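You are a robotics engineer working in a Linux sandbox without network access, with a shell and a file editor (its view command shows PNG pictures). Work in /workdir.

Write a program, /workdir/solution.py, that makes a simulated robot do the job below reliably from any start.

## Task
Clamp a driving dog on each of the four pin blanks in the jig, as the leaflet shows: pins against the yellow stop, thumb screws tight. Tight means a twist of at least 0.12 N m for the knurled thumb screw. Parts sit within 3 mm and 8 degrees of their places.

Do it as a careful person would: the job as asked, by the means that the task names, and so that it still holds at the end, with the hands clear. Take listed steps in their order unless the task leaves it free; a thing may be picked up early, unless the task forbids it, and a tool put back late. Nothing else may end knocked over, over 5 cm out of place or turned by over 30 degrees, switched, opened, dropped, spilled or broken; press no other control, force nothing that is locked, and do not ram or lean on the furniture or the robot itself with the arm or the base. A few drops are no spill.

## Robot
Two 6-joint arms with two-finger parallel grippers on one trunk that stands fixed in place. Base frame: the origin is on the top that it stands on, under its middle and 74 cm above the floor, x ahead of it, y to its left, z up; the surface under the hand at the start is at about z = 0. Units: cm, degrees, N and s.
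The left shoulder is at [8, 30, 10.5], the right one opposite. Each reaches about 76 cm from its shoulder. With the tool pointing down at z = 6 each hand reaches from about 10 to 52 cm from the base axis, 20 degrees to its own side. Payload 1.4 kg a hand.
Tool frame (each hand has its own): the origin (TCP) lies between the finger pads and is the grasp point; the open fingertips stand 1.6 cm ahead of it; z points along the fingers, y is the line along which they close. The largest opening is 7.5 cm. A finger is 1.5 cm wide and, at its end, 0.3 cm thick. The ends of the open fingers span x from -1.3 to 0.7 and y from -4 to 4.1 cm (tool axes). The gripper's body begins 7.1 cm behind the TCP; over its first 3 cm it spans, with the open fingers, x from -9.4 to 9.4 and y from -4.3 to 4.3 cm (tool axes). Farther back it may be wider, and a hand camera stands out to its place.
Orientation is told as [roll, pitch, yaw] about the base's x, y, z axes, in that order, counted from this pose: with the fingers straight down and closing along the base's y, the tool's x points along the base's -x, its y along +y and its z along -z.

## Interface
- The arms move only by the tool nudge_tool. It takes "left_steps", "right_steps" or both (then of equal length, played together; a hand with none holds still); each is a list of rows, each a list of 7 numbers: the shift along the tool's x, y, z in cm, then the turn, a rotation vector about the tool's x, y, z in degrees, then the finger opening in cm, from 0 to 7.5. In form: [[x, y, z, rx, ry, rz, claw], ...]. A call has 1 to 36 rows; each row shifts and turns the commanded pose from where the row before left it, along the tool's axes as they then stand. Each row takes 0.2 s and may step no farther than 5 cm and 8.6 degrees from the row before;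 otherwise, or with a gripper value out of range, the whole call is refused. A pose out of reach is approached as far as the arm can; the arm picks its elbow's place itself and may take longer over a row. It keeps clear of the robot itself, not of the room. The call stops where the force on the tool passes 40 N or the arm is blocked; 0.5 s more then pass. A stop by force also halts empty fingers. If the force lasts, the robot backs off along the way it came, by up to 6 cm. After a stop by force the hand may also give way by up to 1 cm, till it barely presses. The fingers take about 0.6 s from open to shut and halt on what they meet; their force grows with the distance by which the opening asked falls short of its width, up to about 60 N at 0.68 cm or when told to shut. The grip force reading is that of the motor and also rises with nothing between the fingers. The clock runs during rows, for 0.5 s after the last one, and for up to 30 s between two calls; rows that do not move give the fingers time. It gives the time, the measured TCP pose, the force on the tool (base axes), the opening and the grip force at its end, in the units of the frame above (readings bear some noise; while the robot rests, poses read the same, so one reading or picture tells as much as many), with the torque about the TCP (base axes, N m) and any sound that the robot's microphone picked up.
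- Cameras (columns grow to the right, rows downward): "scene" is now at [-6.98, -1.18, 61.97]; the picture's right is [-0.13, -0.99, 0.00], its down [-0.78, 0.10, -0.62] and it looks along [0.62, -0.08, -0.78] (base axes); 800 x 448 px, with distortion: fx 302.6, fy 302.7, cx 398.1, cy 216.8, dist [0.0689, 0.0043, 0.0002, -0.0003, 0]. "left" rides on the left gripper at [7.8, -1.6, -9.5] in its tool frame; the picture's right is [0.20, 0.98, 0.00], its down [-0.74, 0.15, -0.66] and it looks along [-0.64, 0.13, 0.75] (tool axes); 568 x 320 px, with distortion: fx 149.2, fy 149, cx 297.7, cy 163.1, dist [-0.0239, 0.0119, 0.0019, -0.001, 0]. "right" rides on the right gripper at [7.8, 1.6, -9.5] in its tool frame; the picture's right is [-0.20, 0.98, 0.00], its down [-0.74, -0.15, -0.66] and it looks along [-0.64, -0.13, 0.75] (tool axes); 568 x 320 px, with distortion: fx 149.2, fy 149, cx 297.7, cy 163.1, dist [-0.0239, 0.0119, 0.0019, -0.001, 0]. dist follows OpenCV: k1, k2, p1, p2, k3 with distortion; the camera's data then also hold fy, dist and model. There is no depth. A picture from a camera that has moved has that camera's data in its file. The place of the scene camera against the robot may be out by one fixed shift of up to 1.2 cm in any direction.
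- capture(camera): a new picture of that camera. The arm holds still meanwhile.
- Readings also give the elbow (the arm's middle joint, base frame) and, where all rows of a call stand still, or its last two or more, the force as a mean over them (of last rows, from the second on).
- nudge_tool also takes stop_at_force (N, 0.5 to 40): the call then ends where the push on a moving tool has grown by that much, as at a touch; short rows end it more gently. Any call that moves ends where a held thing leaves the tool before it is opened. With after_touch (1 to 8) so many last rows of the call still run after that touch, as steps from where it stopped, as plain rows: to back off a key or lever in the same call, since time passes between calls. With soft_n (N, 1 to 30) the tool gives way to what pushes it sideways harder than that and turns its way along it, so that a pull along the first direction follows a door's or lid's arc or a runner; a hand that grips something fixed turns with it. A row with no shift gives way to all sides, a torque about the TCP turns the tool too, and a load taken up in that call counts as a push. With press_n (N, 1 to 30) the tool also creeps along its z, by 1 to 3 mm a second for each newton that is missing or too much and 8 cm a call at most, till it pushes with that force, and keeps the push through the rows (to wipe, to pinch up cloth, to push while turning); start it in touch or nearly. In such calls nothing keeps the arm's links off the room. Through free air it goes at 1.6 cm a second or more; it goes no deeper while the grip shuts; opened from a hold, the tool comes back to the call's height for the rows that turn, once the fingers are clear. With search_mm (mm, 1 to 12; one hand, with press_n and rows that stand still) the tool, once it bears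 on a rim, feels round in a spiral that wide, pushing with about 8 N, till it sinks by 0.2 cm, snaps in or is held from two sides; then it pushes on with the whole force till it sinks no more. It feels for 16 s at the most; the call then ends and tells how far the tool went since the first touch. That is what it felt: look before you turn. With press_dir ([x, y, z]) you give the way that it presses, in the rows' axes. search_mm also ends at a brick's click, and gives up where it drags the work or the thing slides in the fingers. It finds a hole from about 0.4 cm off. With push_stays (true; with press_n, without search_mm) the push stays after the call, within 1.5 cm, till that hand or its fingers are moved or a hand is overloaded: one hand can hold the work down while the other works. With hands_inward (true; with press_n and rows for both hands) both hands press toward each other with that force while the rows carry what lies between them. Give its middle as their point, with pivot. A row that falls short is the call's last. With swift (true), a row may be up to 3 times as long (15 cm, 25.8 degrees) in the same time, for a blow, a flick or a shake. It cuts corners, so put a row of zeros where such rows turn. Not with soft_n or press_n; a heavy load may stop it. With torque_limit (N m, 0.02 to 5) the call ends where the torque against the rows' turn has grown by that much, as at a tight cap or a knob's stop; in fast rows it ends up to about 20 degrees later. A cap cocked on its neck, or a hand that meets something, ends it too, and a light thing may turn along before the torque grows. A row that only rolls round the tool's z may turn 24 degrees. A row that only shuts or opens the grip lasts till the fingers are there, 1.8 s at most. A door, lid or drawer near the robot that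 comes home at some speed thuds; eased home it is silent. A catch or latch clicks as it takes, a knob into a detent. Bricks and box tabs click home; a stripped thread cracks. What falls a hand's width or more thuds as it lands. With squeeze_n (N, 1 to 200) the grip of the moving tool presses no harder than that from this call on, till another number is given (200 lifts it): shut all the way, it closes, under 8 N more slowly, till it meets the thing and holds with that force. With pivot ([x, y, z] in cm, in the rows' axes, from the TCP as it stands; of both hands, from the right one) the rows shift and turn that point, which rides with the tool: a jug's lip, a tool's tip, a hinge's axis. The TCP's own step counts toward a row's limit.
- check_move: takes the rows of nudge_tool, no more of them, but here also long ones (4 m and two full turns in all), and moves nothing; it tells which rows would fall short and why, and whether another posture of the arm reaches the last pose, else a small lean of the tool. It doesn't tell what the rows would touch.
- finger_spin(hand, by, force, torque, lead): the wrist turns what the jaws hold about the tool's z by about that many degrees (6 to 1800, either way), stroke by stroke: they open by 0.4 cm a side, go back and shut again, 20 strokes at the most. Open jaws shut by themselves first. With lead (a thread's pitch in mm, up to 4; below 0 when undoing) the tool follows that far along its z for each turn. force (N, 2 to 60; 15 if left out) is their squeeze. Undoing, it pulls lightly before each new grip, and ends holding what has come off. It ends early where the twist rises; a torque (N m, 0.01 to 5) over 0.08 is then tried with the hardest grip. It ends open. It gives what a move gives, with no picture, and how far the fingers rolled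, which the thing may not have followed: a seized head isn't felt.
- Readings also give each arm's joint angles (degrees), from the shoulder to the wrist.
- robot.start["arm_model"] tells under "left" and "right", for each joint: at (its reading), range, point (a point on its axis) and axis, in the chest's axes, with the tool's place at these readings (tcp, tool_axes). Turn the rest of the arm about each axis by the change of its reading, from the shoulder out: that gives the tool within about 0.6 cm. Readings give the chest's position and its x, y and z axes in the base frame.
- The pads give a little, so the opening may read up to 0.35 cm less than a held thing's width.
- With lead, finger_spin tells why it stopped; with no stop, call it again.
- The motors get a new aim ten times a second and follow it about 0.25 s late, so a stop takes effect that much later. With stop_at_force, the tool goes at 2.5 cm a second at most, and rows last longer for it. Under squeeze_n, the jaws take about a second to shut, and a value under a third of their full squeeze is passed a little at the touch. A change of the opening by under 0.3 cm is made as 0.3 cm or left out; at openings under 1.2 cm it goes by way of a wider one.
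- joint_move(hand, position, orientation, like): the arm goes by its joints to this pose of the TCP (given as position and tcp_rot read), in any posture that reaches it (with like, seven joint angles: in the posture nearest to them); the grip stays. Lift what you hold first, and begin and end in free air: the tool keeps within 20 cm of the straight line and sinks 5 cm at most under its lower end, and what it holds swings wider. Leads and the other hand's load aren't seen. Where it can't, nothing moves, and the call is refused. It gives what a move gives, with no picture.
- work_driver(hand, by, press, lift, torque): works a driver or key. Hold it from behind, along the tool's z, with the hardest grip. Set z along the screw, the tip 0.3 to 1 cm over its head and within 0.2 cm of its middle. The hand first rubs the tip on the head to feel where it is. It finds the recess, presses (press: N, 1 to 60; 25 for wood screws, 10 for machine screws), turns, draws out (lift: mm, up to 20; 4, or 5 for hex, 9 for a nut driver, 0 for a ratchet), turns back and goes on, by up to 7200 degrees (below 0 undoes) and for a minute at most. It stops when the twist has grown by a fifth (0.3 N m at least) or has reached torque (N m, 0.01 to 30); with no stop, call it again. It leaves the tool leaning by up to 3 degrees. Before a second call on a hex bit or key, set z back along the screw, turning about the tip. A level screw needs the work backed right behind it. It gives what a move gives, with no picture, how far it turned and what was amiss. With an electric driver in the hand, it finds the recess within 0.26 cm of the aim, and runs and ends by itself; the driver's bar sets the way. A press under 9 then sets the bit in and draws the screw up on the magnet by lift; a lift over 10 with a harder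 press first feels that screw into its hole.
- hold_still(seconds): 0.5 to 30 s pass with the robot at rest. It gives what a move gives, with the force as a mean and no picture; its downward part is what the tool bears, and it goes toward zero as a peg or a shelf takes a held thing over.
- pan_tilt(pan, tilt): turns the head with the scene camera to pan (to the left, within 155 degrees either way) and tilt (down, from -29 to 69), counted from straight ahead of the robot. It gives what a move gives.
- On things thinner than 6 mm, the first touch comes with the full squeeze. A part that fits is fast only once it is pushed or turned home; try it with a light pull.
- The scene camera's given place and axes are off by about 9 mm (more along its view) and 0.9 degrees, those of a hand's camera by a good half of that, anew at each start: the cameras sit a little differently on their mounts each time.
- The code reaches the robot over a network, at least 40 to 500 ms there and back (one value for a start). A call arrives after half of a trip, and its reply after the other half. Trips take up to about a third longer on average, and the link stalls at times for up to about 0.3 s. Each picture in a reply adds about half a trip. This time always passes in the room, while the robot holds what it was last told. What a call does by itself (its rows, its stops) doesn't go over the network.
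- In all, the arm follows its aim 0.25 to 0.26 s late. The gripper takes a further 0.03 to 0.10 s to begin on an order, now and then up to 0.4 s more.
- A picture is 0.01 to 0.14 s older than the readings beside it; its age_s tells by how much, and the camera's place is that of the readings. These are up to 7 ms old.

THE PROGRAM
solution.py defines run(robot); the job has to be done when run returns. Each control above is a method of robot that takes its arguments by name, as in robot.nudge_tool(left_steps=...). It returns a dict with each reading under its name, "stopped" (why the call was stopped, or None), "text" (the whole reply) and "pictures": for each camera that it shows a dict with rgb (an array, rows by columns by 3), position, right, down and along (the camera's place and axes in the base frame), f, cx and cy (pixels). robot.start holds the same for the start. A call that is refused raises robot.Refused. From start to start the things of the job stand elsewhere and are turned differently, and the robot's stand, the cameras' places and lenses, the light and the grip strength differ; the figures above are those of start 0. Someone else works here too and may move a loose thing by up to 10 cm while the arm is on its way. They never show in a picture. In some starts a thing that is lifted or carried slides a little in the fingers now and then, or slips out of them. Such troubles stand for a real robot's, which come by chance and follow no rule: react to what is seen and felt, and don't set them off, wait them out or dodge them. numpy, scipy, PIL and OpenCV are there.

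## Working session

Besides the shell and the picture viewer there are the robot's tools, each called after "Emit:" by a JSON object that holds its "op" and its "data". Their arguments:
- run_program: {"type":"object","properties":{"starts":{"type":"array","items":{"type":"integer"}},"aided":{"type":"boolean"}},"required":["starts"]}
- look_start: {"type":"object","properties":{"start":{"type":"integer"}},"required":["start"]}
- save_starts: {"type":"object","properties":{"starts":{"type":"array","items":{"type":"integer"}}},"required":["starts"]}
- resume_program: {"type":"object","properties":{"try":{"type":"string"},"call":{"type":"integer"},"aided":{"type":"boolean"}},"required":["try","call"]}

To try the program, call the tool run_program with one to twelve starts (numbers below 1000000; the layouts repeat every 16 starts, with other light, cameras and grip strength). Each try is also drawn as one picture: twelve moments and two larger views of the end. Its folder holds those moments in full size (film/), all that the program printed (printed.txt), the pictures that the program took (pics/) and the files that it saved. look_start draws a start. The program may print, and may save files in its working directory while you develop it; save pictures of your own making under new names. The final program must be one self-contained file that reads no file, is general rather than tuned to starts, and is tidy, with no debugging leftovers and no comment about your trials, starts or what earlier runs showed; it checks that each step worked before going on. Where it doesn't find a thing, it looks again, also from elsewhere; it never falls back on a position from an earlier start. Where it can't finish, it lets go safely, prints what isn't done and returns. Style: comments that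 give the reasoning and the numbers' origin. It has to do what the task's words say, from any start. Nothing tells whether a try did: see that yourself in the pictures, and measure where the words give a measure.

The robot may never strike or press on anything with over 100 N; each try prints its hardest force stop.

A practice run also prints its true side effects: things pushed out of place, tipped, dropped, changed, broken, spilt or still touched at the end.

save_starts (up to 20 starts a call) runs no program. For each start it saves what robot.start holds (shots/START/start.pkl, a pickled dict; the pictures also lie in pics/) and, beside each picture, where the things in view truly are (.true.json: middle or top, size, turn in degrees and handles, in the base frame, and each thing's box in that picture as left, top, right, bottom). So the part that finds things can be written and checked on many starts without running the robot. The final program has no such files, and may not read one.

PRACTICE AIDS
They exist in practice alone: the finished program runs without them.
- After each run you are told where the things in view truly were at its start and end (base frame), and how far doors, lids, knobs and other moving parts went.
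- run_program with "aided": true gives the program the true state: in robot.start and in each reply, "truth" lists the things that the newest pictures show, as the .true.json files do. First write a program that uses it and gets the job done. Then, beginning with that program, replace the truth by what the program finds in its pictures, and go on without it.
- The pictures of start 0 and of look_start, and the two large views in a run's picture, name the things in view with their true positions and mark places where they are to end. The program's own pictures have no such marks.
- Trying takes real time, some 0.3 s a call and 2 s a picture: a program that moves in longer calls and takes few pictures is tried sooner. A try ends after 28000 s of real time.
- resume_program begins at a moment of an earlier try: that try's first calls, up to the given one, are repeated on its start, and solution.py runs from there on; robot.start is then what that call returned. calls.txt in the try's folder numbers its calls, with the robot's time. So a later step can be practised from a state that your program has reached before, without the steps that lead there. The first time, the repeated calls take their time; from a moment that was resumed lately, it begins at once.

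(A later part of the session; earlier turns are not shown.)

```bash
cd /workdir; cat src/k_eyes.py; cat src/f_plan_view.py
```

```text
# ------------------------------------------------------------------------ looking and moving

# The share of an outline's points that lie on edges. Chance alone gives up to 0.25 at a given
# place, and up to 0.45 at the best place that a search can find. A store that has been moved
# still matches in part where it was, so it must do somewhat better than a small part.
SEEN, STILL_THERE, FOUND = .33, .4, .5
# Hands drawn in, as (distance from the arm's base, height, lean of the fingers from straight down).
LOOKOUTS, UPRIGHT = [(18, 18, 15), (25, 22, 25)], (26, 60, 90)


class Worker(Bench):
    """Moves the arms about the bench and keeps the estimate true by looking."""

    def spot(self, view, thing, *spreads, group=None, doubted=None, found=FOUND):
        """Fits a thing where it is believed to be or, if that fits better, moved by a spread.

        With doubted, it is that arm's errors that are spread instead.
        """
        cov, best = self.belief.cov, None
        for k, spread in enumerate((0, *spreads)):
            self.belief.cov = cov.copy()
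            (doubted or thing).loosen(spread)
            fit = view.fit(group or [thing])
            merit = fit.merit() - k * (2 + .04 * fit.count)
            needed = found if k else SEEN if thing.kind in STORES else STILL_THERE
            if fit.quality > needed and (not best or merit > best[0]):
                best = merit, fit, self.belief.cov
            if fit.quality > .75:
                break
        self.belief.cov = best[2] if best else cov
        if best:
            view.accept(thing, best[1])

    def look(self, arm, picture=None):
        """A view from a hand. Its fingers tell how its camera sits on it."""
        view = self.view(arm, picture)
        if not arm.held:
            arm.fingers.shape = finger_shape(arm.width)
            self.spot(view, arm.fingers)
        return view

    def room(self, arm, **options):
        return Room(self, arm, max(arm.width, arm.claw), loaded=True, **options)

    def go(self, arm, posture):
        """Takes an arm to a posture, once the other one is out of its way."""
        arm.check(posture)
        centres, radii = arm.balls(between(posture, arm.angles())[::4], arm.hand(arm.width)[::3])
        self.park(self.arms[arm is self.arms[0]], centres.reshape(-1, 3), np.tile(radii, len(centres)))
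        arm.glide(self.room(arm).route(posture))

    def stand_off(self, arm, pose):
        """A posture back from a pose that is safe while the arm may still be 2 cm wrong."""
        poses = np.array([shift(z=up) @ pose @ shift(z=-back) for up in (0, 2, 4, 6) for back in (0, 2, 4, 6, 9)])
        postures = arm.solve(poses)
        clearance = self.room(arm, alone=True).clearance(np.nan_to_num(postures))
        worth = np.minimum(clearance, 3.5) - norm(poses[:, :3, 3] - pose[:3, 3]) / 10
        return postures[np.argmax(np.where(arm.margin(postures) > 3, worth, -99))]

    def folded(self, arm, folds):
        """The postures with the hand drawn in that are clear of all things and of any wall."""
        poses = [shift(*arm.chain.base[:2]) @ turn(z=yaw) @ shift(reach, 0, height) @ turn(y=-lean) @ DOWNWARD
                 for yaw in range(-100, 101, 10) for reach, height, lean in folds]
        postures, room = arm.solve(np.array(poses)), self.room(arm)
        postures = postures[arm.margin(postures) > 3]
        clearance = np.minimum(room.clearance(postures), 3.5 - room.beyond(postures, room.open_to))
        return postures[clearance >= min(3.5, clearance.max())]

    def park(self, arm, centres, radii):
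        """Folds an arm away from a set of balls, unless there is room for a hand to turn between them."""
        def room(postures):
            own, sizes = arm.balls(postures, arm.hand(arm.width)[::3])
            return apart(own[:, 4:], sizes[4:], centres[None], radii)

        if room(arm.angles()[None])[0] < 13:
            postures = np.r_[[arm.angles()], self.folded(arm, LOOKOUTS + [UPRIGHT])]
            best = np.argmax(np.minimum(room(postures), 22) - norm((postures - arm.angles()) * LEVERS) / 20)
            if norm(postures[best] - postures[0]) > 5:
                arm.glide(self.room(arm).route(postures[best]))

    def glance(self, aside, up):
        """A view with the head turned from where it looked at first."""
        pan, tilt = self.robot.start['head pan, tilt']
        self.robot.pan_tilt(pan=pan + aside, tilt=tilt - up)
        view = self.view()
        self.robot.pan_tilt(pan=pan, tilt=tilt)
        return view

    def lookouts(self):
        """Ever new views: from the head, from the hands, and with each arm folded in and swung about."""
        yield self.view()
        for arm in self.arms:
            yield self.look(arm)
        yield self.glance(0, 20)
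        used = {arm: [] for arm in self.arms}
        for _ in range(4):
            for arm in sorted(self.arms, key=lambda arm: norm(arm.chain.base - self.heart())):
                postures = self.folded(arm, LOOKOUTS)
                swing = abs(postures[:, :1] - [arm.q[0], *used[arm]])
                fresh = (swing[:, 1:] > 25).all(1)
                if fresh.any():
                    self.go(arm, postures[fresh][swing[fresh, 0].argmin()])
                    used[arm].append(arm.q[0])
                    yield self.view()
                    yield self.look(arm)
        for aside in (35, -35):
            yield self.glance(aside, 12)

    def close_views(self, part, point, count):
        """Views of a spot where a part may be, from some 10 cm beyond the open fingers, each from another side."""
        draws = self.dice.uniform((-6, -5, -13, -25, -60, 0), (0, 5, -7, 25, 40, 360), (700, 6))
        poses = np.array([frame(point) @ turn(z=yaw) @ turn(aside, lean) @ DOWNWARD @ shift(*away)
                          for *away, aside, lean, yaw in draws])
        for arm in sorted(self.arms, key=lambda arm: norm(arm.chain.base - point)):
            postures, eyes = arm.solve(poses), (poses @ arm.eye.local())[:, :3, 3]
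            fine = arm.margin(postures) > 5
            fine[fine] = self.room(arm, alone=True).clearance(postures[fine]) > 2
            hidden = blocked(point, eyes, [thing for thing in self.things if thing is not part], ~fine)
            poor = 60 * hidden + angle(eyes - point, UP) / 2 + 4 * norm(eyes - point)
            while fine.any() and count:
                best = np.where(fine, poor + norm((postures - arm.angles()) * LEVERS) / 2, np.inf).argmin()
                self.go(arm, postures[best])
                if not arm.held and self.room(arm).clearance(arm.angles()[None])[0] > 3:
                    arm.open(7.5)
                yield self.look(arm)
                fine &= angle(eyes - point, eyes[best] - point) > 28
                count -= 1

    def heart(self):
        return self.jig.pose()[:3, 3] if self.jig.known() else np.zeros(3)

    def seek(self, things):
        """Looks from one place after another till all these things are found.

        The leaflet is tall and easily toppled, but it need not be on the bench at all. So it is
        given up after eight views, by which time both arms have been drawn out of the way.
        """
        for count, view in enumerate(self.lookouts(), 1):
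            things = [thing for thing in things
                      if not self.find(thing, view) and (thing is not self.leaflet or count < 8)]
            if not things:
                return
        raise Trouble('not found: ' + ', '.join(thing.kind for thing in things))

    def survey(self):
        start = self.robot.start['pictures']
        for arm in self.arms:
            self.look(arm, start[arm.side])
        view = self.view(None, start['scene'])
        missing = [thing for thing in (self.jig, self.leaflet, *self.stores.values()) if not self.find(thing, view)]
        if missing:
            self.seek(missing)


# ---------------------------------------------------------------------- the table from above

CELL = .4  # about two of the head camera's pixels on the table
TABLE_X, TABLE_Y = np.arange(-6, 102, CELL), np.arange(-84, 60, CELL)  # all that the arms can reach
TABLE = np.dstack(np.broadcast_arrays(TABLE_X[:, None], TABLE_Y, 0))
PADDED = (320, 384)  # the size of its spectrum, with a margin so that a pattern doesn't wrap round


class TopView:
    """A picture laid out flat at a given height, to find things wherever they stand.

    Colours are taken as log ratios against the table's wood, which cancels the light's cast.
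    """

    def __init__(self, view):
        self.view = view
        logs = np.log(cv2.GaussianBlur(view.image, (0, 0), .7) + 8)
        red, green, blue = cv2.split(logs)
        self.colours = np.dstack([logs.mean(2), red - blue, green - (red + blue) / 2])
        flat, seen = self.flat(0)
        near = norm(TABLE - (25, -15, 0)) < 40  # the table before the robot
        wood = flat[(seen > 0) & near]
        wood = wood[wood[:, 1] > .1]
        self.colours -= np.median(wood, 0) if len(wood) else (4.8, .4, .04)

    def flat(self, height):
        camera = self.view.eye.pose()
        grid = TABLE + UP * height
        points = apply(inv(camera), grid)
        coarse = grid[1::3, 1::3]
        seen = self.view.framed(points[1::3, 1::3])
        seen[seen] = ~self.view.hidden(coarse[seen])
        return sample(self.colours, self.view.pixels(points)), np.kron(seen, np.ones((3, 3), np.float32))

    def layer(self, name, height):
        """The spectrum of a colour's evidence: from -1 to 1, and 0 where the table isn't seen."""
        flat, seen = self.flat(height)
        light, warm, green = cv2.split(flat)
        if name == 'lines':  # twice the direction across the edges, as cosine and sine
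            soft = cv2.GaussianBlur(light, (0, 0), .5)
            slope = cv2.Sobel(soft, -1, 0, 1) + 1j * cv2.Sobel(soft, -1, 1, 0)
            twice = slope ** 2 / (abs(slope) ** 2 + .5)
            return rfft2(np.float32([twice.real, twice.imag]) * seen, PADDED)
        yes = {'blue': ramp(warm, -.4, -.6),
               'yellow': ramp(warm, .1, .35) * ramp(green, .08, .16),
               'white': ramp(light, 0, .25) * ramp(warm, -.15, -.27),
               'dark': ramp(light, -.35, -.8),
               'grey': ramp(warm, -.03, -.25)}[name]
        return rfft2((2 * yes - 1) * seen, PADDED)

    def candidates(self, marks, yaws, doubt):
        """The best poses on the table for a pattern of marks, as (score, pose), best first.

        A mark is (colour, height, points, weight); a full match scores about 1. What is taken
        off for an unlikely place is in doubt, and for an unlikely turn in yaws, as (yaw, doubt).
        """
        layers = {key: self.layer(*key) for key in {mark[:2] for mark in marks}}
        best, best_yaw = np.full(doubt.shape, -9.), 0
        for yaw, odd in yaws:
            kernels, spectrum = {key: np.zeros(PADDED, np.float32) for key in layers}, 0
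            for name, height, points, weight in marks:
                cells = np.rint(points @ turn(z=yaw)[:2, :2].T / CELL).astype(int)
                np.add.at(kernels[name, height], tuple(-cells.T), weight / len(cells))
            for key, layer in layers.items():
                if key[0] == 'lines':
                    layer = np.tensordot(np.float32(turn(z=2 * yaw)[:2, 0]), layer, 1)
                spectrum = spectrum + layer * rfft2(kernels[key])
            score = irfft2(spectrum, PADDED)[:len(TABLE_X), :len(TABLE_Y)] - doubt - odd
            best_yaw, best = np.where(score > best, yaw, best_yaw), np.maximum(best, score)
        while True:
            i, j = np.unravel_index(best.argmax(), best.shape)
            yield best[i, j], shift(TABLE_X[i], TABLE_Y[j]) @ turn(z=best_yaw[i, j])
            best[max(i - 8, 0):i + 9, max(j - 8, 0):j + 9] = -9


def patch(x0, x1, y0, y1, spacing=.25):
    return np.mgrid[x0:x1 + .01:spacing, y0:y1 + .01:spacing].reshape(2, -1).T


def band(inner, outer):
    points = patch(-outer, outer, -outer, outer)
    return points[(norm(points) >= inner) & (norm(points) <= outer)]


def pattern(kind, places):
    """Marks by which a thing shows from above; places are the poses of the parts that it holds."""
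    def around(points):
        return np.concatenate([points + place[:2, 3] for place in places])

    if kind == 'jig':
        border = np.r_[patch(-15.5, -14, -16, 16), patch(-13, 3, 17, 18.5), patch(-13, 3, -18.5, -17)]
        return [('blue', .9, patch(-12.5, 0, -15.5, 15.5), .5), ('blue', .9, border, -.2),
                ('yellow', 5.3, patch(2.2, 3, -12.5, 12.5), .3)]
    if kind == 'leaflet':
        def strips(name, height, weight, *spans):
            y = sheet_at(height)
            return name, height, np.concatenate([patch(*span, y, y) for span in spans]), weight

        sides = (-25, -22), (22, 25)
        return [strips('white', 1, .15, (-20, 20)), strips('white', 11, .15, (-20, 20)),
                strips('white', 22, .15, (-20, 20)), strips('white', 29, -.1, (-20, 20)),
                strips('white', 1, -.05, *sides), strips('white', 11, -.05, *sides),
                strips('white', 22, -.05, *sides), ('white', 1, patch(-20, 20, -14, -11.5), -.1),
                strips('blue', 16.5, .08, (-17, -11)), strips('blue', 5.4, .12, (-3, 3), (9, 19))]
    if kind == 'pin rest':
        return [('lines', 2.6, around(patch(-.6, .6, -7, 7)), 2),
                ('lines', 2.6, around(np.r_[patch(1.8, 2.4, -7, 7), patch(-2.4, -1.8, -7, 7)]), -2)]
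    name, height, size = ('grey', 5.3, 1) if kind == 'dog block' else ('dark', 2.9, .8)
    return [(name, height, around(band(0, size)), .5), (name, height, around(band(2.2, 3.1)), -.5)]
```

```bash
cd /workdir; cat src/m_job.py src/n_run.py
```

```text
# ----------------------------------------------------------------------------------- the job

# Where each part is let go at a station: the dog seated; the pin in the V blocks, 4 mm short of
# its dog; the screw on the start of the thread, which lies 7.7 mm down in the boss.
THREAD_DEPTH = .77
ON_THREAD = shift(z=BOSS_TOP + SHANK - THREAD_DEPTH)
TARGETS = {'dog': shift(0, 0, AXIS_HEIGHT), 'pin': shift(-1.1 - PIN_HALF, 0, AXIS_HEIGHT),
           'screw': shift(0, 0, AXIS_HEIGHT) @ ON_THREAD}
SCREWED_HOME = AXIS_HEIGHT + PIN_RADIUS + SHANK  # the head's height with the tip on the pin
PITCH, SWING_STEP = .1, 8  # cm a turn; degrees a row
SETTLED = (.04, .04, .02, 1.5, 1, 1.5)  # a dog's play in its hole and between its cheeks


class Job(Handler):
    def __init__(self, robot):
        super().__init__(robot)
        self.fitted = {kind: {} for kind in STORES}  # the part at each station
        self.done = {kind: set() for kind in STORES}  # the stations at which it passed its check
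        self.errand, self.drawn, self.failures = None, False, 0

    def whim(self, shape):
        """Random costs that grow with each failure, so that a retry goes another way."""
        return self.failures * self.dice.uniform(0, 2, shape)

    def costs(self, arm, options, turns, place, path, skip=(), spare=0.):
        """The cost of each grip with a part at a place, and the turn that goes with it."""
        cost = np.zeros((len(options), len(turns)))
        for opening in {option[2] for option in options}:
            chosen = [k for k, option in enumerate(options) if option[2] == opening]
            holds = np.array([options[k][0] for k in chosen])
            room = Room(self, arm, opening, skip, alone=True)
            cost[chosen] = grasp_costs(room, place, turns, holds, path, spare)
        return cost.min(1), cost.argmin(1)

    def takes(self, part, options):
        """For each arm, the cost of lifting a part with each grip, and the twin that goes with it."""
        lifted = shift(z=LIFTS[part.kind]) @ part.pose()
        # A part that has fallen into a tight spot is worth a brush of the fingers against its neighbours.
        spare = -.1 * np.clip(self.failures - 1, 0, 3) * (part.parent is self.belief)
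        return [self.costs(arm, options, twins(part.kind), part.pose(), [lifted], [part], spare) for arm in self.arms]

    def open_places(self, kind):
        return [self.jig.pose() @ shift(y=y) @ TARGETS[kind] for y in STATIONS if y not in self.fitted[kind]]

    def gives(self, kind, options, places):
        """For each place and each arm, the cost of putting a part in with each grip."""
        return np.array([[self.costs(arm, options, twins(kind), place, place @ self.way_in(kind, place))
                          for arm in self.arms] for place in places])

    def plan(self, parts):
        """Pairs parts with the open stations; returns a grasp and a station for the first pair."""
        kind = parts[0].kind
        stations = [y for y in STATIONS if y not in self.fitted[kind]]
        options = grips(kind, parts[0].parent is self.belief)
        takes = np.array([self.takes(part, options) for part in parts])
        gives = self.gives(kind, options, self.open_places(kind))
        total = takes[:, None, :, 0] + gives[None, :, :, 0] + [option[3] for option in options]
        total += self.whim(total.shape)
        least = np.minimum(total.min((2, 3)), 99)
        # Hard stations come first, while there is room, and hard parts last, when there is room.
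        i, j = min(zip(*linear_sum_assignment(least)),
                   key=lambda p: least[p] + takes[p[0], :, 0].min() - 2 * min(gives[p[1], :, 0].min(), 20))
        if least[i, j] == 99:
            return None
        side, k = np.unravel_index(total[i, j].argmin(), total.shape[2:])
        return Grasp(self.arms[side], parts[i], options[k], twins(kind)[int(takes[i, side, 1, k])][0]), stations[j]

    def place(self, grasp, station):
        """Puts the held part in at a station."""
        part, kind = grasp.part, grasp.part.kind
        seat = shift(y=station) @ TARGETS[kind]
        if kind == 'dog':
            self.insert(grasp, self.jig, seat, RAIL_TOP + TAIL - AXIS_HEIGHT)
            spread = SETTLED
        elif kind == 'pin':
            self.lay(grasp, self.jig, seat)
            seat, spread = self.lying(part, station)
        else:
            self.insert(grasp, self.fitted['dog'][station], ON_THREAD, THREAD_DEPTH)
            spread = (.07, .07, .08, 1.5, 1.5, 0)
        self.fitted[kind][station] = part
        # A black screw over the dark jig may not show; the grip that turns it will feel it.
        if not self.let_go(grasp, self.jig, seat, spread) and kind != 'screw':
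            raise Missing(part)

    def lying(self, pin, station):
        """The pin as it will lie in the V blocks once it is let go."""
        along = min((inv(self.jig.pose()) @ pin.pose())[0, 3], STOP_FACE - PIN_HALF)
        return shift(along, station, AXIS_HEIGHT), (.2, .01, .01, 0, .05, .05)

    def sliding_grasp(self, arms, pin):
        """The best hold for pushing a pin on, and the stroke for which the V blocks leave it room."""
        leans = np.arange(-50, 51, 10)
        # The holds are shallow, since a finger is narrowest at its end.
        holds, extra = np.array([DOWNWARD @ turn(y=lean) @ shift(.1, 0, -1.2) for lean in leans]), (leans / 35) ** 2
        turns = [(shift(x - pin.local()[0, 3]) @ twin, cost)
                 for x in np.arange(-9, -6.5, .25) for twin, cost in twins('pin')]
        for stroke, spare in ((2.4, .3), (1.6, .3), (1.2, .15)):
            for arm in arms:
                room = Room(self, arm, 2.3, [pin], alone=True)
                cost = extra[:, None] + sum(grasp_costs(room, pin.pose() @ shift(x), turns, holds, spare=spare)
                                            for x in (0, stroke))
                k, j = np.unravel_index((cost + self.whim(cost.shape)).argmin(), cost.shape)
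                if np.isfinite(cost[k, j]):
                    return Grasp(arm, pin, (holds[k], 2 * PIN_RADIUS, 2.3), turns[j][0]), stroke
        raise Trouble('there is no room to slide the pin')

    def nearest_first(self, part):
        return sorted(self.arms, key=lambda arm: norm((arm.pose() - part.pose())[:3, 3]))

    def push_home(self, station):
        """Slides a pin through its dog, in strokes, till it is seen against the stop.

        The last stroke aims up to 2 cm too far, which the soft wrist turns into a push of 4 N.
        The fingers open with that push still on, so that they cannot draw the pin back.
        """
        pin, short = self.fitted['pin'][station], np.inf
        for _ in range(6):
            # Its ends are seen to 1.5 mm or so, but a stroke that began within 6 mm leaves no doubt.
            began, short = short, self.short_of_stop(pin)
            if short < (.15 if began > .6 else .4):
                pin.nominal = shift(short) @ pin.nominal
                return
            grasp, stroke = self.sliding_grasp(self.nearest_first(pin), pin)
            arm = grasp.arm
            self.reach(grasp)
            # Pressed into the Vs it would jam, so the hold is light and the stroke rises a little.
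            start = pin.pose() @ grasp.hold
            end = frame(self.jig.pose()[:3, :3] @ (stroke, 0, .12)) @ start
            self.clasp(grasp, 9)
            arm.move(arm.solve(line(start, end, 9)), hold=2, free=False)
            self.let_go(grasp, self.jig, *self.lying(pin, station))
        raise Trouble('the pin does not reach the stop')

    @staticmethod
    def short_of_stop(pin):
        return STOP_FACE - PIN_HALF - pin.local()[0, 3]

    def turning_grasp(self, arms, screw):
        """The hold that lets a hand swing farthest round a screw, and the turns along that swing."""
        turns = [(turn(z=-yaw), 0) for yaw in range(0, 720, SWING_STEP)]  # clockwise from above, twice round
        leans = np.arange(-45, 46, 5)
        holds = np.array([DOWNWARD @ turn(y=lean) @ shift(.1, 0, -1.1) for lean in leans])
        low = screw.pose() @ shift(z=SCREWED_HOME - screw.local()[2, 3])
        best = 0, None
        for arm in arms:
            room = Room(self, arm, 3.6, [screw], alone=True)
            fine = np.isfinite(grasp_costs(room, low, turns, holds, [shift(z=1) @ low], .3, 2))
            postures = arm.solve(low @ np.array([t for t, _ in turns]) @ holds[:, None])
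            # Near a stretched elbow, or past a joint's limit, a small turn needs a large move.
            fine[:, 1:] &= abs(np.diff(postures, axis=1)).max(2) < 11
            for hold, lean, row in zip(holds, leans, fine):
                run = 0
                for k, clear in enumerate(row):
                    run = (run + 1) * clear
                    worth = min(run, 25) / (1 + ((lean + 5) / 30) ** 2) + self.whim(())
                    if run > 3 and worth > best[0]:
                        best = worth, (arm, hold, np.array([t for t, _ in turns[k + 1 - run:k + 1]]))
            if best[0] > 8:
                break
        if not best[1]:
            raise Trouble('there is no room to turn the screw')
        arm, hold, swing = best[1]
        spare = max(len(swing) - 25, 0) // 2
        swing = swing[spare:spare + 25]
        return Grasp(arm, screw, (hold, 2 * HEAD_RADIUS, 3.6), swing[0]), swing @ hold

    def stroke(self, grasp, swing):
        """Turns a screw through one swing and comes back. Returns the twist felt, or inf at a stop."""
        arm = grasp.arm
        sinking = np.array([shift(z=-PITCH * k * SWING_STEP / 360) for k in range(len(swing))])
        path = arm.solve(grasp.part.pose() @ sinking @ swing)
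        self.squeeze(grasp, 30)
        try:
            arm.glide(path[1:], 1.15, free=False, torque_limit=.22)
            twist = arm.twist
        except Stopped as stop:
            if 'torque' not in str(stop) and 'held thing' not in str(stop):
                raise
            twist = np.inf
        arm.open(grasp.opening)
        arm.glide(path[norm(path - arm.angles()).argmin()::-1], 1.15)
        return twist

    def tighten(self, station):
        """Turns a screw, stroke by stroke, till it is down on the pin and twice turns hard.

        The pads pass on 0.013 N m for each newton of squeeze, so 30 N gives up to 0.4 N m. The
        running thread takes under 0.05 N m; a stroke ends at 0.22, nearly twice what is asked for.
        """
        screw, pin = self.fitted['screw'][station], self.fitted['pin'][station]
        grasp, swing = self.turning_grasp(self.nearest_first(screw), screw)
        arm = grasp.arm
        self.reach(grasp)
        pin.loosen((.1, 0, 0, 0, 0, 0))
        self.see_part(self.look(arm), pin, (.5, 0, 0, 0, 0, 0))
        if self.short_of_stop(pin) > .25:
            self.done['pin'].discard(station)
            raise Trouble('a pin has come away from the stop')
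        twists, firm = [], 0
        for _ in range(int(12 * 360 / SWING_STEP / len(swing))):  # it takes six turns
            twists.append(self.stroke(grasp, swing))
            sunk = min(PITCH * len(swing) * SWING_STEP / 360, max(screw.local()[2, 3] - SCREWED_HOME, 0))
            screw.nominal = shift(z=-sunk * (twists[-1] < np.inf)) @ screw.nominal
            screw.loosen((0, 0, .07, 0, 0, 0))
            self.see_part(self.look(arm), screw)
            idle = min(*twists, abs(arm.twist) + .1)
            firm = firm + 1 if twists[-1] > idle + .18 else 0
            if firm == 2:
                break
        arm.straight(arm.behind(arm.pose()))
        self.see_part(self.look(arm), screw)
        if firm < 2 or screw.local()[2, 3] > SCREWED_HOME + .2:
            raise Trouble('the screw is not tight on its pin')

    def dragging_grasp(self, rest):
        """A hold on the pin rest, and a drag that brings it toward the nearer arm and turns its pins that way.

        The drags stay well within the 5 cm and 30 degrees that count as out of place.
        """
        arm = min(self.arms, key=lambda arm: norm(arm.chain.base - rest.pose()[:3, 3]))
        x, y = unit(apply(inv(rest.pose()), arm.chain.base)[:2])
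        leans = np.arange(-55, 56, 2.5)
        holds = np.array([DOWNWARD @ turn(y=lean) @ shift(.1, 0, -.9) for lean in leans])
        # It is held by the top of a rail, high enough to clear the crosspieces.
        turns = [(shift(along, side * 4.215, 2) @ turn(z=yaw), 0)
                 for along in (-7.5, -6.3, -4.2, -2.1, 0, 2.1, 4.2, 6.3, 7.5) for side in (-1, 1) for yaw in (0, 180)]
        room = Room(self, arm, 3, [rest], alone=True)
        for (length, most), spare in product(((3, 20), (3.4, 10), (3.8, 0)), (.8, .3)):
            drag = shift(length * x, length * y) @ turn(z=np.clip(np.degrees(np.arctan(-x / y)), -most, most))
            cost = (leans[:, None] / 35) ** 2 + sum(
                grasp_costs(room, place, turns, holds, spare=spare) for place in (rest.pose(), rest.pose() @ drag))
            k, j = np.unravel_index(cost.argmin(), cost.shape)
            if np.isfinite(cost[k, j]):
                return Grasp(arm, rest, (holds[k], 1.57, 3), turns[j][0]), drag
        raise Trouble('the pin rest is out of reach')

    def draw_closer(self, rest):
        grasp, drag = self.dragging_grasp(rest)
        arm = grasp.arm
        self.reach(grasp)
        goal, self.drawn = rest.pose() @ drag, True
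        self.squeeze(grasp, 35)
        arm.straight(goal @ grasp.hold, .15, free=False)
        arm.relax()
        self.let_go(grasp, self.belief, rest.local() @ drag, ON_TABLE / 2)

    def errand_for(self, kind):
        parts = [part for part in self.parts[kind] if part.parent is self.stores[kind]]
        errand = parts and self.plan(parts)
        if errand is None and kind == 'pin' and not self.drawn:
            self.draw_closer(self.stores[kind])
            errand = self.plan(parts)
        return errand

    def fetch(self, kind):
        errand = self.errand_for(kind)
        if not errand:
            raise Trouble(f'no arm can bring a {kind} to an open station')
        self.errand = errand
        self.take(errand[0])

    def fit_next(self, kind):
        """Does what is left to do for one part: fetching it, placing it, driving it home."""
        if self.fitted[kind].keys() == self.done[kind]:
            if not any(arm.held for arm in self.arms):
                self.fetch(kind)
            self.place(*self.errand)
        station = min(self.fitted[kind].keys() - self.done[kind])
        if kind == 'pin':
            self.push_home(station)
        if kind == 'screw':
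            self.tighten(station)
        self.done[kind].add(station)


# ------------------------------------------------------------------------- when a step fails

class Supervisor(Finder):
    """Works through the leaflet's steps and mends what goes wrong."""

    def __init__(self, robot):
        super().__init__(robot)
        self.mishaps = Trouble, robot.Refused, ValueError  # the last from a fit or posture with no solution

    def station_of(self, part):
        return next((y for y, fitted in self.fitted[part.kind].items() if fitted is part), None)

    def lose(self, part):
        """Strikes a part off wherever it was. Its last place is kept as a hint."""
        station = self.station_of(part)
        self.fitted[part.kind].pop(station, None)
        self.done[part.kind].discard(station)
        part.put(None, part.pose(), 0)

    def back_off(self, arm):
        """Gets a hand out of the work: upward with a part that it carries, else open and backward."""
        part = arm.held
        if part and self.station_of(part) is not None:  # a pin that was being slid stays in its dog
            part.put(self.jig, *self.lying(part, self.station_of(part)))
        elif part and arm.width < EMPTY:
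            self.lose(part)
        elif part:
            if self.room(arm).clearance(arm.angles()[None])[0] < 1:
                arm.lift(LIFTS[part.kind])
            return
        arm.open(arm.claw or max(arm.width + 1.1, 2.3))
        if self.room(arm).clearance(arm.angles()[None], 3)[0] < 2:
            arm.straight(arm.behind(arm.pose()))

    def put_back(self, grasp):
        """Returns the held part to its store or, failing that, sets it down on the bare table."""
        arm, part = grasp.arm, grasp.part
        with suppress(Trouble):
            self.leave(grasp, self.stores[part.kind], self.own_seat(part))
        self.back_off(arm)
        if arm.held:
            with suppress(Trouble):
                self.go(arm, self.over_table(arm))
            self.set_down(arm)
            self.back_off(arm)

    def over_table(self, arm):
        """The posture with the most room in which an upright hand holds its part over a free spot."""
        poses = [frame(spot + 10 * UP) @ axes for spot in self.free_spots(arm.held) for axes in all_round(DOWNWARD, 12)]
        postures = arm.solve(np.array(poses))
        postures = postures[arm.margin(postures) > 10]
        if not len(postures):
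            raise Trouble('no free spot is within reach')
        room = self.room(arm, alone=True).clearance(postures)
        return postures[np.argmax(room - norm((postures - arm.angles()) * LEVERS) / 50)]

    def set_down(self, arm):
        """Lowers a held part to whatever lies under it, and lets go."""
        path = arm.solve(line(arm.pose(), shift(z=-arm.pose()[2, 3]) @ arm.pose(), 100))
        free = np.cumprod((arm.margin(path) > 0) & (self.room(arm).clearance(np.nan_to_num(path)) > .1))
        if free.any():
            arm.glide(path[:free.sum()], .3, free=False)
        self.lose(arm.held)
        arm.open(arm.width + 1.1)

    def recover(self, trouble):
        for arm in self.arms:
            with suppress(Stopped):  # one arm may be hemmed in till the other has drawn back
                self.back_off(arm)
            arm.loosen(.3)
        thing = getattr(trouble, 'thing', None)
        if thing and thing.kind not in STORES:
            self.seek([thing])
        elif thing:  # one sighting of so small a part may be chance
            sightings = (self.see_part(view, thing, NUDGED) for view in self.close_views(thing, thing.pose()[:3, 3], 3))
            if len(list(islice(filter(None, sightings), 2))) < 2:
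                self.lose(thing)
        if any(arm.held for arm in self.arms):
            grasp, station = self.errand
            if self.failures > 1 or station is None:  # a fresh grasp may do better
                self.put_back(grasp)

    def work(self):
        self.survey()
        trouble = None
        for _ in range(50):  # twelve parts, and room for retries
            kinds = [kind for kind in STORES if len(self.done[kind]) < len(STATIONS)]
            if not kinds or self.failures > 9:
                break
            try:
                if trouble:
                    self.recover(trouble)
                self.fit_next(kinds[0])
                trouble, self.failures = None, 0
            except self.mishaps as error:
                print(f'Trouble with a {kinds[0]}: {error}')
                trouble, self.failures = error, self.failures + 1

    def finish(self):
        """Leaves the hands empty and clear of the work."""
        for arm in self.arms:
            with suppress(*self.mishaps):
                self.back_off(arm)
                if arm.held:
                    self.put_back(self.errand[0])
            with suppress(*self.mishaps):
                if arm.held:
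                    self.set_down(arm)
                self.back_off(arm)
                self.park(arm, self.heart() + np.outer((0, 12, 24), UP), np.full(3, 12))


def run(robot):
    job = Supervisor(robot)
    try:
        job.work()
    except job.mishaps as error:
        print(f'Cannot begin: {error}')
    job.finish()
    steps = {'dog': 'dogs seated', 'pin': 'pins against the stop', 'screw': 'screws tight'}
    counts = ', '.join(f'{len(job.done[kind])} of {len(STATIONS)} {text}' for kind, text in steps.items())
    print('Done:' if all(len(done) == len(STATIONS) for done in job.done.values()) else 'NOT done; only', counts)
```

```bash
cd /workdir; cat src/l_hand.py; cat dev/x13.py; cat dev/post.py; cat dev/ctx.sh
```

```text
# ------------------------------------------------------------------------ taking and putting

SQUEEZE = {'dog': 35, 'pin': 50, 'screw': 35}  # all steel; a pin held off its middle needs the most
NUDGED = np.array([.15, .15, .15, 3, 3, 3])
EMPTY = .25  # shut fingers read less than this only with nothing between them
TIPS = {'dog': TAIL, 'screw': SHANK}  # how far below its origin the end is that goes into a hole
LIFTS = {'dog': 4.5, 'pin': 2.5, 'screw': 2.8}  # enough to get a part out of any hole or notch
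# The spots about a hole at which a tip is tried, along the camera's line of sight and across it.
FEELERS = {'screw': [(0, 0), (.07, 0), (.15, 0), (-.08, 0), (0, 0), (.23, 0), (.05, .1), (.05, -.1),
                     (-.17, 0), (.32, 0), (-.27, 0), (.04, 0)]}
# A dog's tail is 5 cm long and mostly hidden by its ring, so it may be farther off.
FEELERS['dog'] = FEELERS['screw'] + [(.41, 0), (-.36, 0), (.28, 0), (.5, 0)]


class Grasp:
    """An arm's hold on a part: one of its grips, taken on one of its twins."""

    def __init__(self, arm, part, grip, twin):
        self.arm, self.part, self.twin = arm, part, twin
        self.hold, self.width, self.opening = twin @ grip[0], grip[1], grip[2]


class Handler(Worker):
    """Takes parts from where they are and puts them into holes and notches."""

    def see_home(self, view, home):
        """Fits what a part rests on, or is to rest on. Of those only the stores can be moved."""
        arm, group = view.eye.parent, self.group(home)
        if home is self.belief:  # bare wood has no outline, but what stands on it has
            for thing in (self.jig, *self.stores.values(), self.leaflet):
                if thing.known():
                    self.spot(view, thing, group=self.group(thing))
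        elif home.kind in STORES.values():
            if not (self.spot(view, home, ON_TABLE / 3, ON_TABLE * 2, group=group)
                    or self.spot(view, home, .4, 1.2, group=group, doubted=arm)):
                raise Missing(home)
        elif not self.spot(view, self.jig, .4, 1.2, doubted=arm) and view.fit([self.jig]).count > 150:
            raise Missing(self.jig)
        elif home is not self.jig:
            self.spot(view, home)

    def see_part(self, view, part, *spreads):
        if part.kind not in STORES:
            self.see_home(view, part)
            return True
        self.see_home(view, part.parent)
        return self.spot(view, part, *spreads)

    def see_held(self, arm, home, refine=True):
        """Fits what the held part is being brought to, and then the part, which may have slid.

        The camera always sees the part from the same side and errs the same way, so more and
        more pictures would only pile that error up. Without refine, only a slide is taken in.
        """
        part, place = arm.held, arm.held.local()
        if arm.width < EMPTY:
            raise Trouble(f'the {part.kind} has slipped out')
        view = self.look(arm)
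        self.see_home(view, home)
        view.explain(but=part)
        # A part can only slide and turn along the pads, and it is its weight that makes it slide.
        closing, down = np.array([0., 1, 0]), unit(-arm.pose()[2, :3] * (1, 0, 1))
        steps = steps_in(place, 1) @ np.transpose([
            [*down, 0, 0, 0], [*np.cross(closing, down), 0, 0, 0],
            [*np.radians(np.cross(closing, place[:3, 3])), *closing]])
        kept = self.belief.x.copy(), self.belief.cov.copy()
        near = self.spot(view, part, steps * (.5, .04, 2), steps * (.6, .3, 8), found=SEEN) or Fit()
        if not refine and (norm(gap(place, part.local()).reshape(2, 3)) < (.15, 3)).all():
            self.belief.x, self.belief.cov = kept
        if near.quality < .62:
            self.seek_held(view, arm, near.merit())

    @staticmethod
    def seek_held(view, arm, merit):
        """Seeks the held part all over the pads. If it has slid far, the move has to be planned anew."""
        part, place = arm.held, arm.held.local()
        poses = [frame(place[:3, 3] + (0, 0, z)) @ turn(y=tilt) @ frame(axes=place[:3, :3])
                 for z in (0, .8, 1.6, 2.4) for tilt in range(-56, 57, 8)]
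        shifts, spread = np.insert(patch(-1.5, 1.5, -.5, .5, .12), 1, 0, 1), (.2, .02, .2, .3, 6, .3)
        fit = view.trawl(part, arm, poses, shifts, spread, 10)[0]
        pose = arm.eye.local() @ fit.pose
        # Among so many poses, a wrong one can gain up to 8 edges on the right one by chance.
        if fit.merit() > merit + 9 and norm((pose - place)[:3, 3]) > .6:
            part.put(arm, pose, steps_in(pose, spread))
            view.accept(part, fit)
            raise Trouble(f'the {part.kind} has slid in the fingers')

    def reach(self, grasp):
        """Brings the open fingers round the part, looking at it ever closer."""
        arm, part = grasp.arm, grasp.part

        def pose(back):
            return part.pose() @ grasp.hold @ shift(z=-back)

        arm.open(grasp.opening)
        if not norm((arm.solve(arm.behind(pose(0))) - arm.angles()) * LEVERS) < 10:
            self.go(arm, self.stand_off(arm, arm.behind(pose(0))))
            self.see_part(self.look(arm), part)
        self.go(arm, arm.solve(arm.behind(pose(0))))
        seen = self.see_part(self.look(arm), part)
        arm.straight(arm.behind(pose(0), 2.5))
        # A part that has left its store is known by itself, and the fingers will tell whether it is there.
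        if not (self.see_part(self.look(arm), part) or seen) and part.parent in self.stores.values():
            raise Missing(part)
        arm.straight(pose(0), .15)
        arm.trim(np.array([0, 0, 1.]), pose(-1)[:3, 3], .08, level=True)
        if norm((arm.pose() - pose(0))[:3] @ (0, 0, 1, 1)) > .3:
            raise Trouble(f'the fingers do not get round the {part.kind}')

    @staticmethod
    def squeeze(grasp, force):
        width = grasp.arm.grip(force)
        if not -.4 < width - grasp.width < .15:
            grasp.arm.open(grasp.opening)
            raise Missing(grasp.part, f'is not where the fingers shut, to {width} cm')

    def clasp(self, grasp, force):
        arm, part = grasp.arm, grasp.part
        self.squeeze(grasp, force)
        part.pass_to(arm, (.03, .03, .03, .5, .5, .5), snapped(part.kind, grasp.width))
        arm.held = part

    def take(self, grasp):
        arm, home = grasp.arm, grasp.part.parent
        self.reach(grasp)
        self.clasp(grasp, SQUEEZE[grasp.part.kind])
        arm.lift(LIFTS[grasp.part.kind])
        if home is not self.belief:
            home.loosen(ON_TABLE * (.1, .1, 0, 0, 0, .1))  # it may have been dragged a little
        self.see_held(arm, home)

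    def way_in(self, kind, place):
        """The poses, counted from a place, by which a part comes down to it."""
        if kind != 'pin':
            return np.array([inv(place) @ shift(z=LIFTS[kind] + .3) @ place])
        if min(norm((apply(place, (-PIN_HALF, 0, 0)) - arm.chain.base)[:2]) for arm in self.arms) > 9:
            return np.array([shift(z=3), shift(z=1.1)])
        # A shoulder overhangs the place of the pin's rear end, so that end goes in first, under it.
        return np.array([shift(-PIN_HALF, 0, .7) @ turn(y=-tilt) @ shift(PIN_HALF + ahead)
                         for tilt, ahead in ((12, 3), (12, 0), (4, 0))])

    def bring(self, grasp, home, seat, way):
        """Carries the held part through poses near a seat on home, looking again at each.

        Returns the handiest twin of the seat.
        """
        arm, part = grasp.arm, grasp.part
        turns, place = [(t @ inv(grasp.twin), cost) for t, cost in twins(part.kind)], home.pose() @ seat
        room = Room(self, arm, grasp.opening, alone=True)
        cost = grasp_costs(room, place, turns, inv(part.local())[None], place @ way, -.2)
        if not np.isfinite(cost.min()):
            raise Trouble(f'there is no room to put the {part.kind} down')
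        twin = turns[cost.argmin()][0]

        def tool(offset):
            return home.pose() @ seat @ offset @ twin @ inv(part.local())

        self.go(arm, self.stand_off(arm, tool(way[0])))
        self.see_held(arm, home)
        self.go(arm, arm.solve(tool(way[0])))
        self.see_held(arm, home)
        for offset in way[1:]:
            arm.straight(tool(offset), .2)
            self.see_held(arm, home)
        return seat @ twin

    def probe(self, arm, home, mouth, aside):
        """Aims the held part's tip at the mouth of a hole, sinks it, and returns how deep it got."""
        part, tip = arm.held, np.array([0, 0, -TIPS[arm.held.kind]])
        # The hover is the posture of first touch with the shoulder alone turned back.
        q = arm.solve(home.pose() @ mouth @ frame(-tip) @ inv(part.local()))
        point = apply(part.local(), tip)
        q[1] += .65 / (arm.place_of(point, q + (0, 1, 0, 0, 0, 0)) - arm.place_of(point, q))[2]
        arm.glide([q], .25)
        for _ in range(4):
            self.see_held(arm, home, refine=False)
            before, point, target = arm.q, apply(part.local(), tip), (home.pose() @ mouth)[:3, 3]
            arm.trim(point, target + aside, .035)
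            if abs(arm.q - before).max() < .05:
                break
        arm.move(np.linspace(arm.angles(), arm.posture_for(point, target - .9 * UP, [1]), 6)[1:], hold=2, free=False)
        # An arm that bears on the rim bends by up to 5 mm, which its readings miss; a picture doesn't.
        with self.belief.trial(part):
            arm.loosen(.4)
            self.see_home(self.look(arm), home)
            return -apply(inv(home.pose() @ mouth) @ part.pose(), tip)[2]

    def caught(self, arm, dog):
        """Tries a screw with a light pull. If it has taken its thread, the dog rises with it."""
        way = np.linspace(arm.angles(), arm.posture_for((0, 0, 0), arm.pose()[:3, 3] + .9 * UP, [1]), 5)
        arm.move(way[1:], hold=2, free=False)
        with self.belief.trial(dog):
            view = self.look(arm)
            self.see_home(view, self.jig)
            self.spot(view, dog, (.05, .05, .5, 2, 2, 2))
            risen = dog.local()[2, 3] > AXIS_HEIGHT + .2
        if risen:
            arm.move(way[-2::-1], hold=2, free=False)
        return risen

    def insert(self, grasp, home, seat, depth):
        """Puts the held dog or screw into a hole that takes so much of it."""
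        arm, part = grasp.arm, grasp.part
        seat = self.bring(grasp, home, seat, self.way_in(part.kind, home.pose() @ seat))
        mouth = seat @ shift(z=depth - TIPS[part.kind])
        # The camera is least sure along its own line of sight, so later tries feel along that.
        along = unit(arm.eye.pose()[:3, 2] * (1, 1, 0))
        across, needed = np.cross(UP, along), .55
        for x, y in FEELERS[part.kind]:
            sunk = self.probe(arm, home, mouth, x * along + y * across)
            if sunk > needed or home.kind == 'dog' and self.caught(arm, home):
                break
            needed = min(needed, sunk + .5)  # a miss shows what the rim reads; a hit is 8 mm deeper
        else:
            raise Trouble(f'the {part.kind} does not find its hole')
        if depth > 1:
            arm.straight(shift(z=.1) @ home.pose() @ seat @ inv(part.local()), .15, free=False)
        arm.relax()

    def lay(self, grasp, home, seat):
        """Lowers the held part onto a seat: V blocks, notches or the table."""
        arm, part = grasp.arm, grasp.part
        seat = self.bring(grasp, home, seat, self.way_in(part.kind, home.pose() @ seat))
        arm.straight(shift(z=-.05) @ home.pose() @ seat @ inv(part.local()), .1, free=False)
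        arm.relax()

    def let_go(self, grasp, home, seat, spread):
        """Leaves the part to settle on its seat, draws back, and tells whether it is seen there."""
        arm, part = grasp.arm, grasp.part
        arm.open(grasp.opening)
        part.put(home, seat, spread)
        arm.straight(arm.behind(arm.pose()))
        return self.see_part(self.look(arm), part)


# moved-store test: the belief about a store is displaced, as if the store had been moved from there
_rng=[None]; _cnt={}
_fetch=Job.fetch
def fetch(s,kind):
    if _rng[0] is None:
        _rng[0]=np.random.default_rng(int(abs(s.robot.start['left_position'][0]*100+s.robot.start['right_position'][1]*1e4)))
        for k in STORES: _cnt[k]=int(_rng[0].integers(4))
    rng=_rng[0]; store=s.stores[kind]
    if _cnt[kind]==len(s.done[kind]) and not s.failures:
        _cnt[kind]=-1; true=store.local()
        for _ in range(300):
            d=rng.uniform(3,10); a=rng.uniform(0,360)
            fake=frame(d*turn(z=a)[:3,0])@true@turn(z=rng.uniform(-25,25))
            pts=apply(fake,store.shape.points[::20])*(1,1,0)
            ok=all(norm(np.maximum(abs(apply(inv(t.pose()@t.shape.hull[0]),pts))-t.shape.hull[1],0)[:,:2]).min()>2 for t in (s.jig,s.leaflet,*s.stores.values()) if t.known() and t is not store)
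            near=min(norm((fake[:3,3]-arm.chain.base)[:2]) for arm in s.arms)
            if ok and 19<near<66 and norm(fake[:2,3])>16:
                store.nominal=fake@inv(true)@store.nominal
                log('MOVED',store.kind,len(s.done[kind]),round(d,1),true[:2,3],'->',fake[:2,3]); print('moved',store.kind,len(s.done[kind]),round(d,1)); break
    return _fetch(s,kind)
Job.fetch=fetch
run=guarded(run)
from show import *
_o=open
def open_(p,*a): return _o('/tmp/log.txt',*a) if p=='log.txt' else _o(p,*a)
exec(compile(_o('/workdir/dev/dbg.py').read().replace("open('log.txt','w')","sys.stdout"),'dbg','exec'),globals())
def pic(run,name):
    d=json.load(open(f'/workdir/runs/{run}/pics/{name}.json')); d['rgb']=cv2.imread(f'/workdir/runs/{run}/pics/{name}.png')[...,::-1]
    return d
def load(run,name):
    st=pickle.load(open(f'/workdir/runs/{run}/{name}','rb')); return restore(None,st)
#!/bin/bash
# ctx.sh run_start k n [width]: the n log lines before the k-th RECOVER
L=/workdir/runs/$1/log.txt; at=$(grep -n '^RECOVER' $L | sed -n "$2p" | cut -d: -f1)
head -n $at $L | grep -v 'fingers q\|^SAVED\|TEXT stopped\|^STOPPED' | sed 's/ lead \[.*//; s/\[ */[/g; s/  */ /g; s/ tw / t/; s/in jig/@/' | tail -n $3 | cut -c1-${4:-150}
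```

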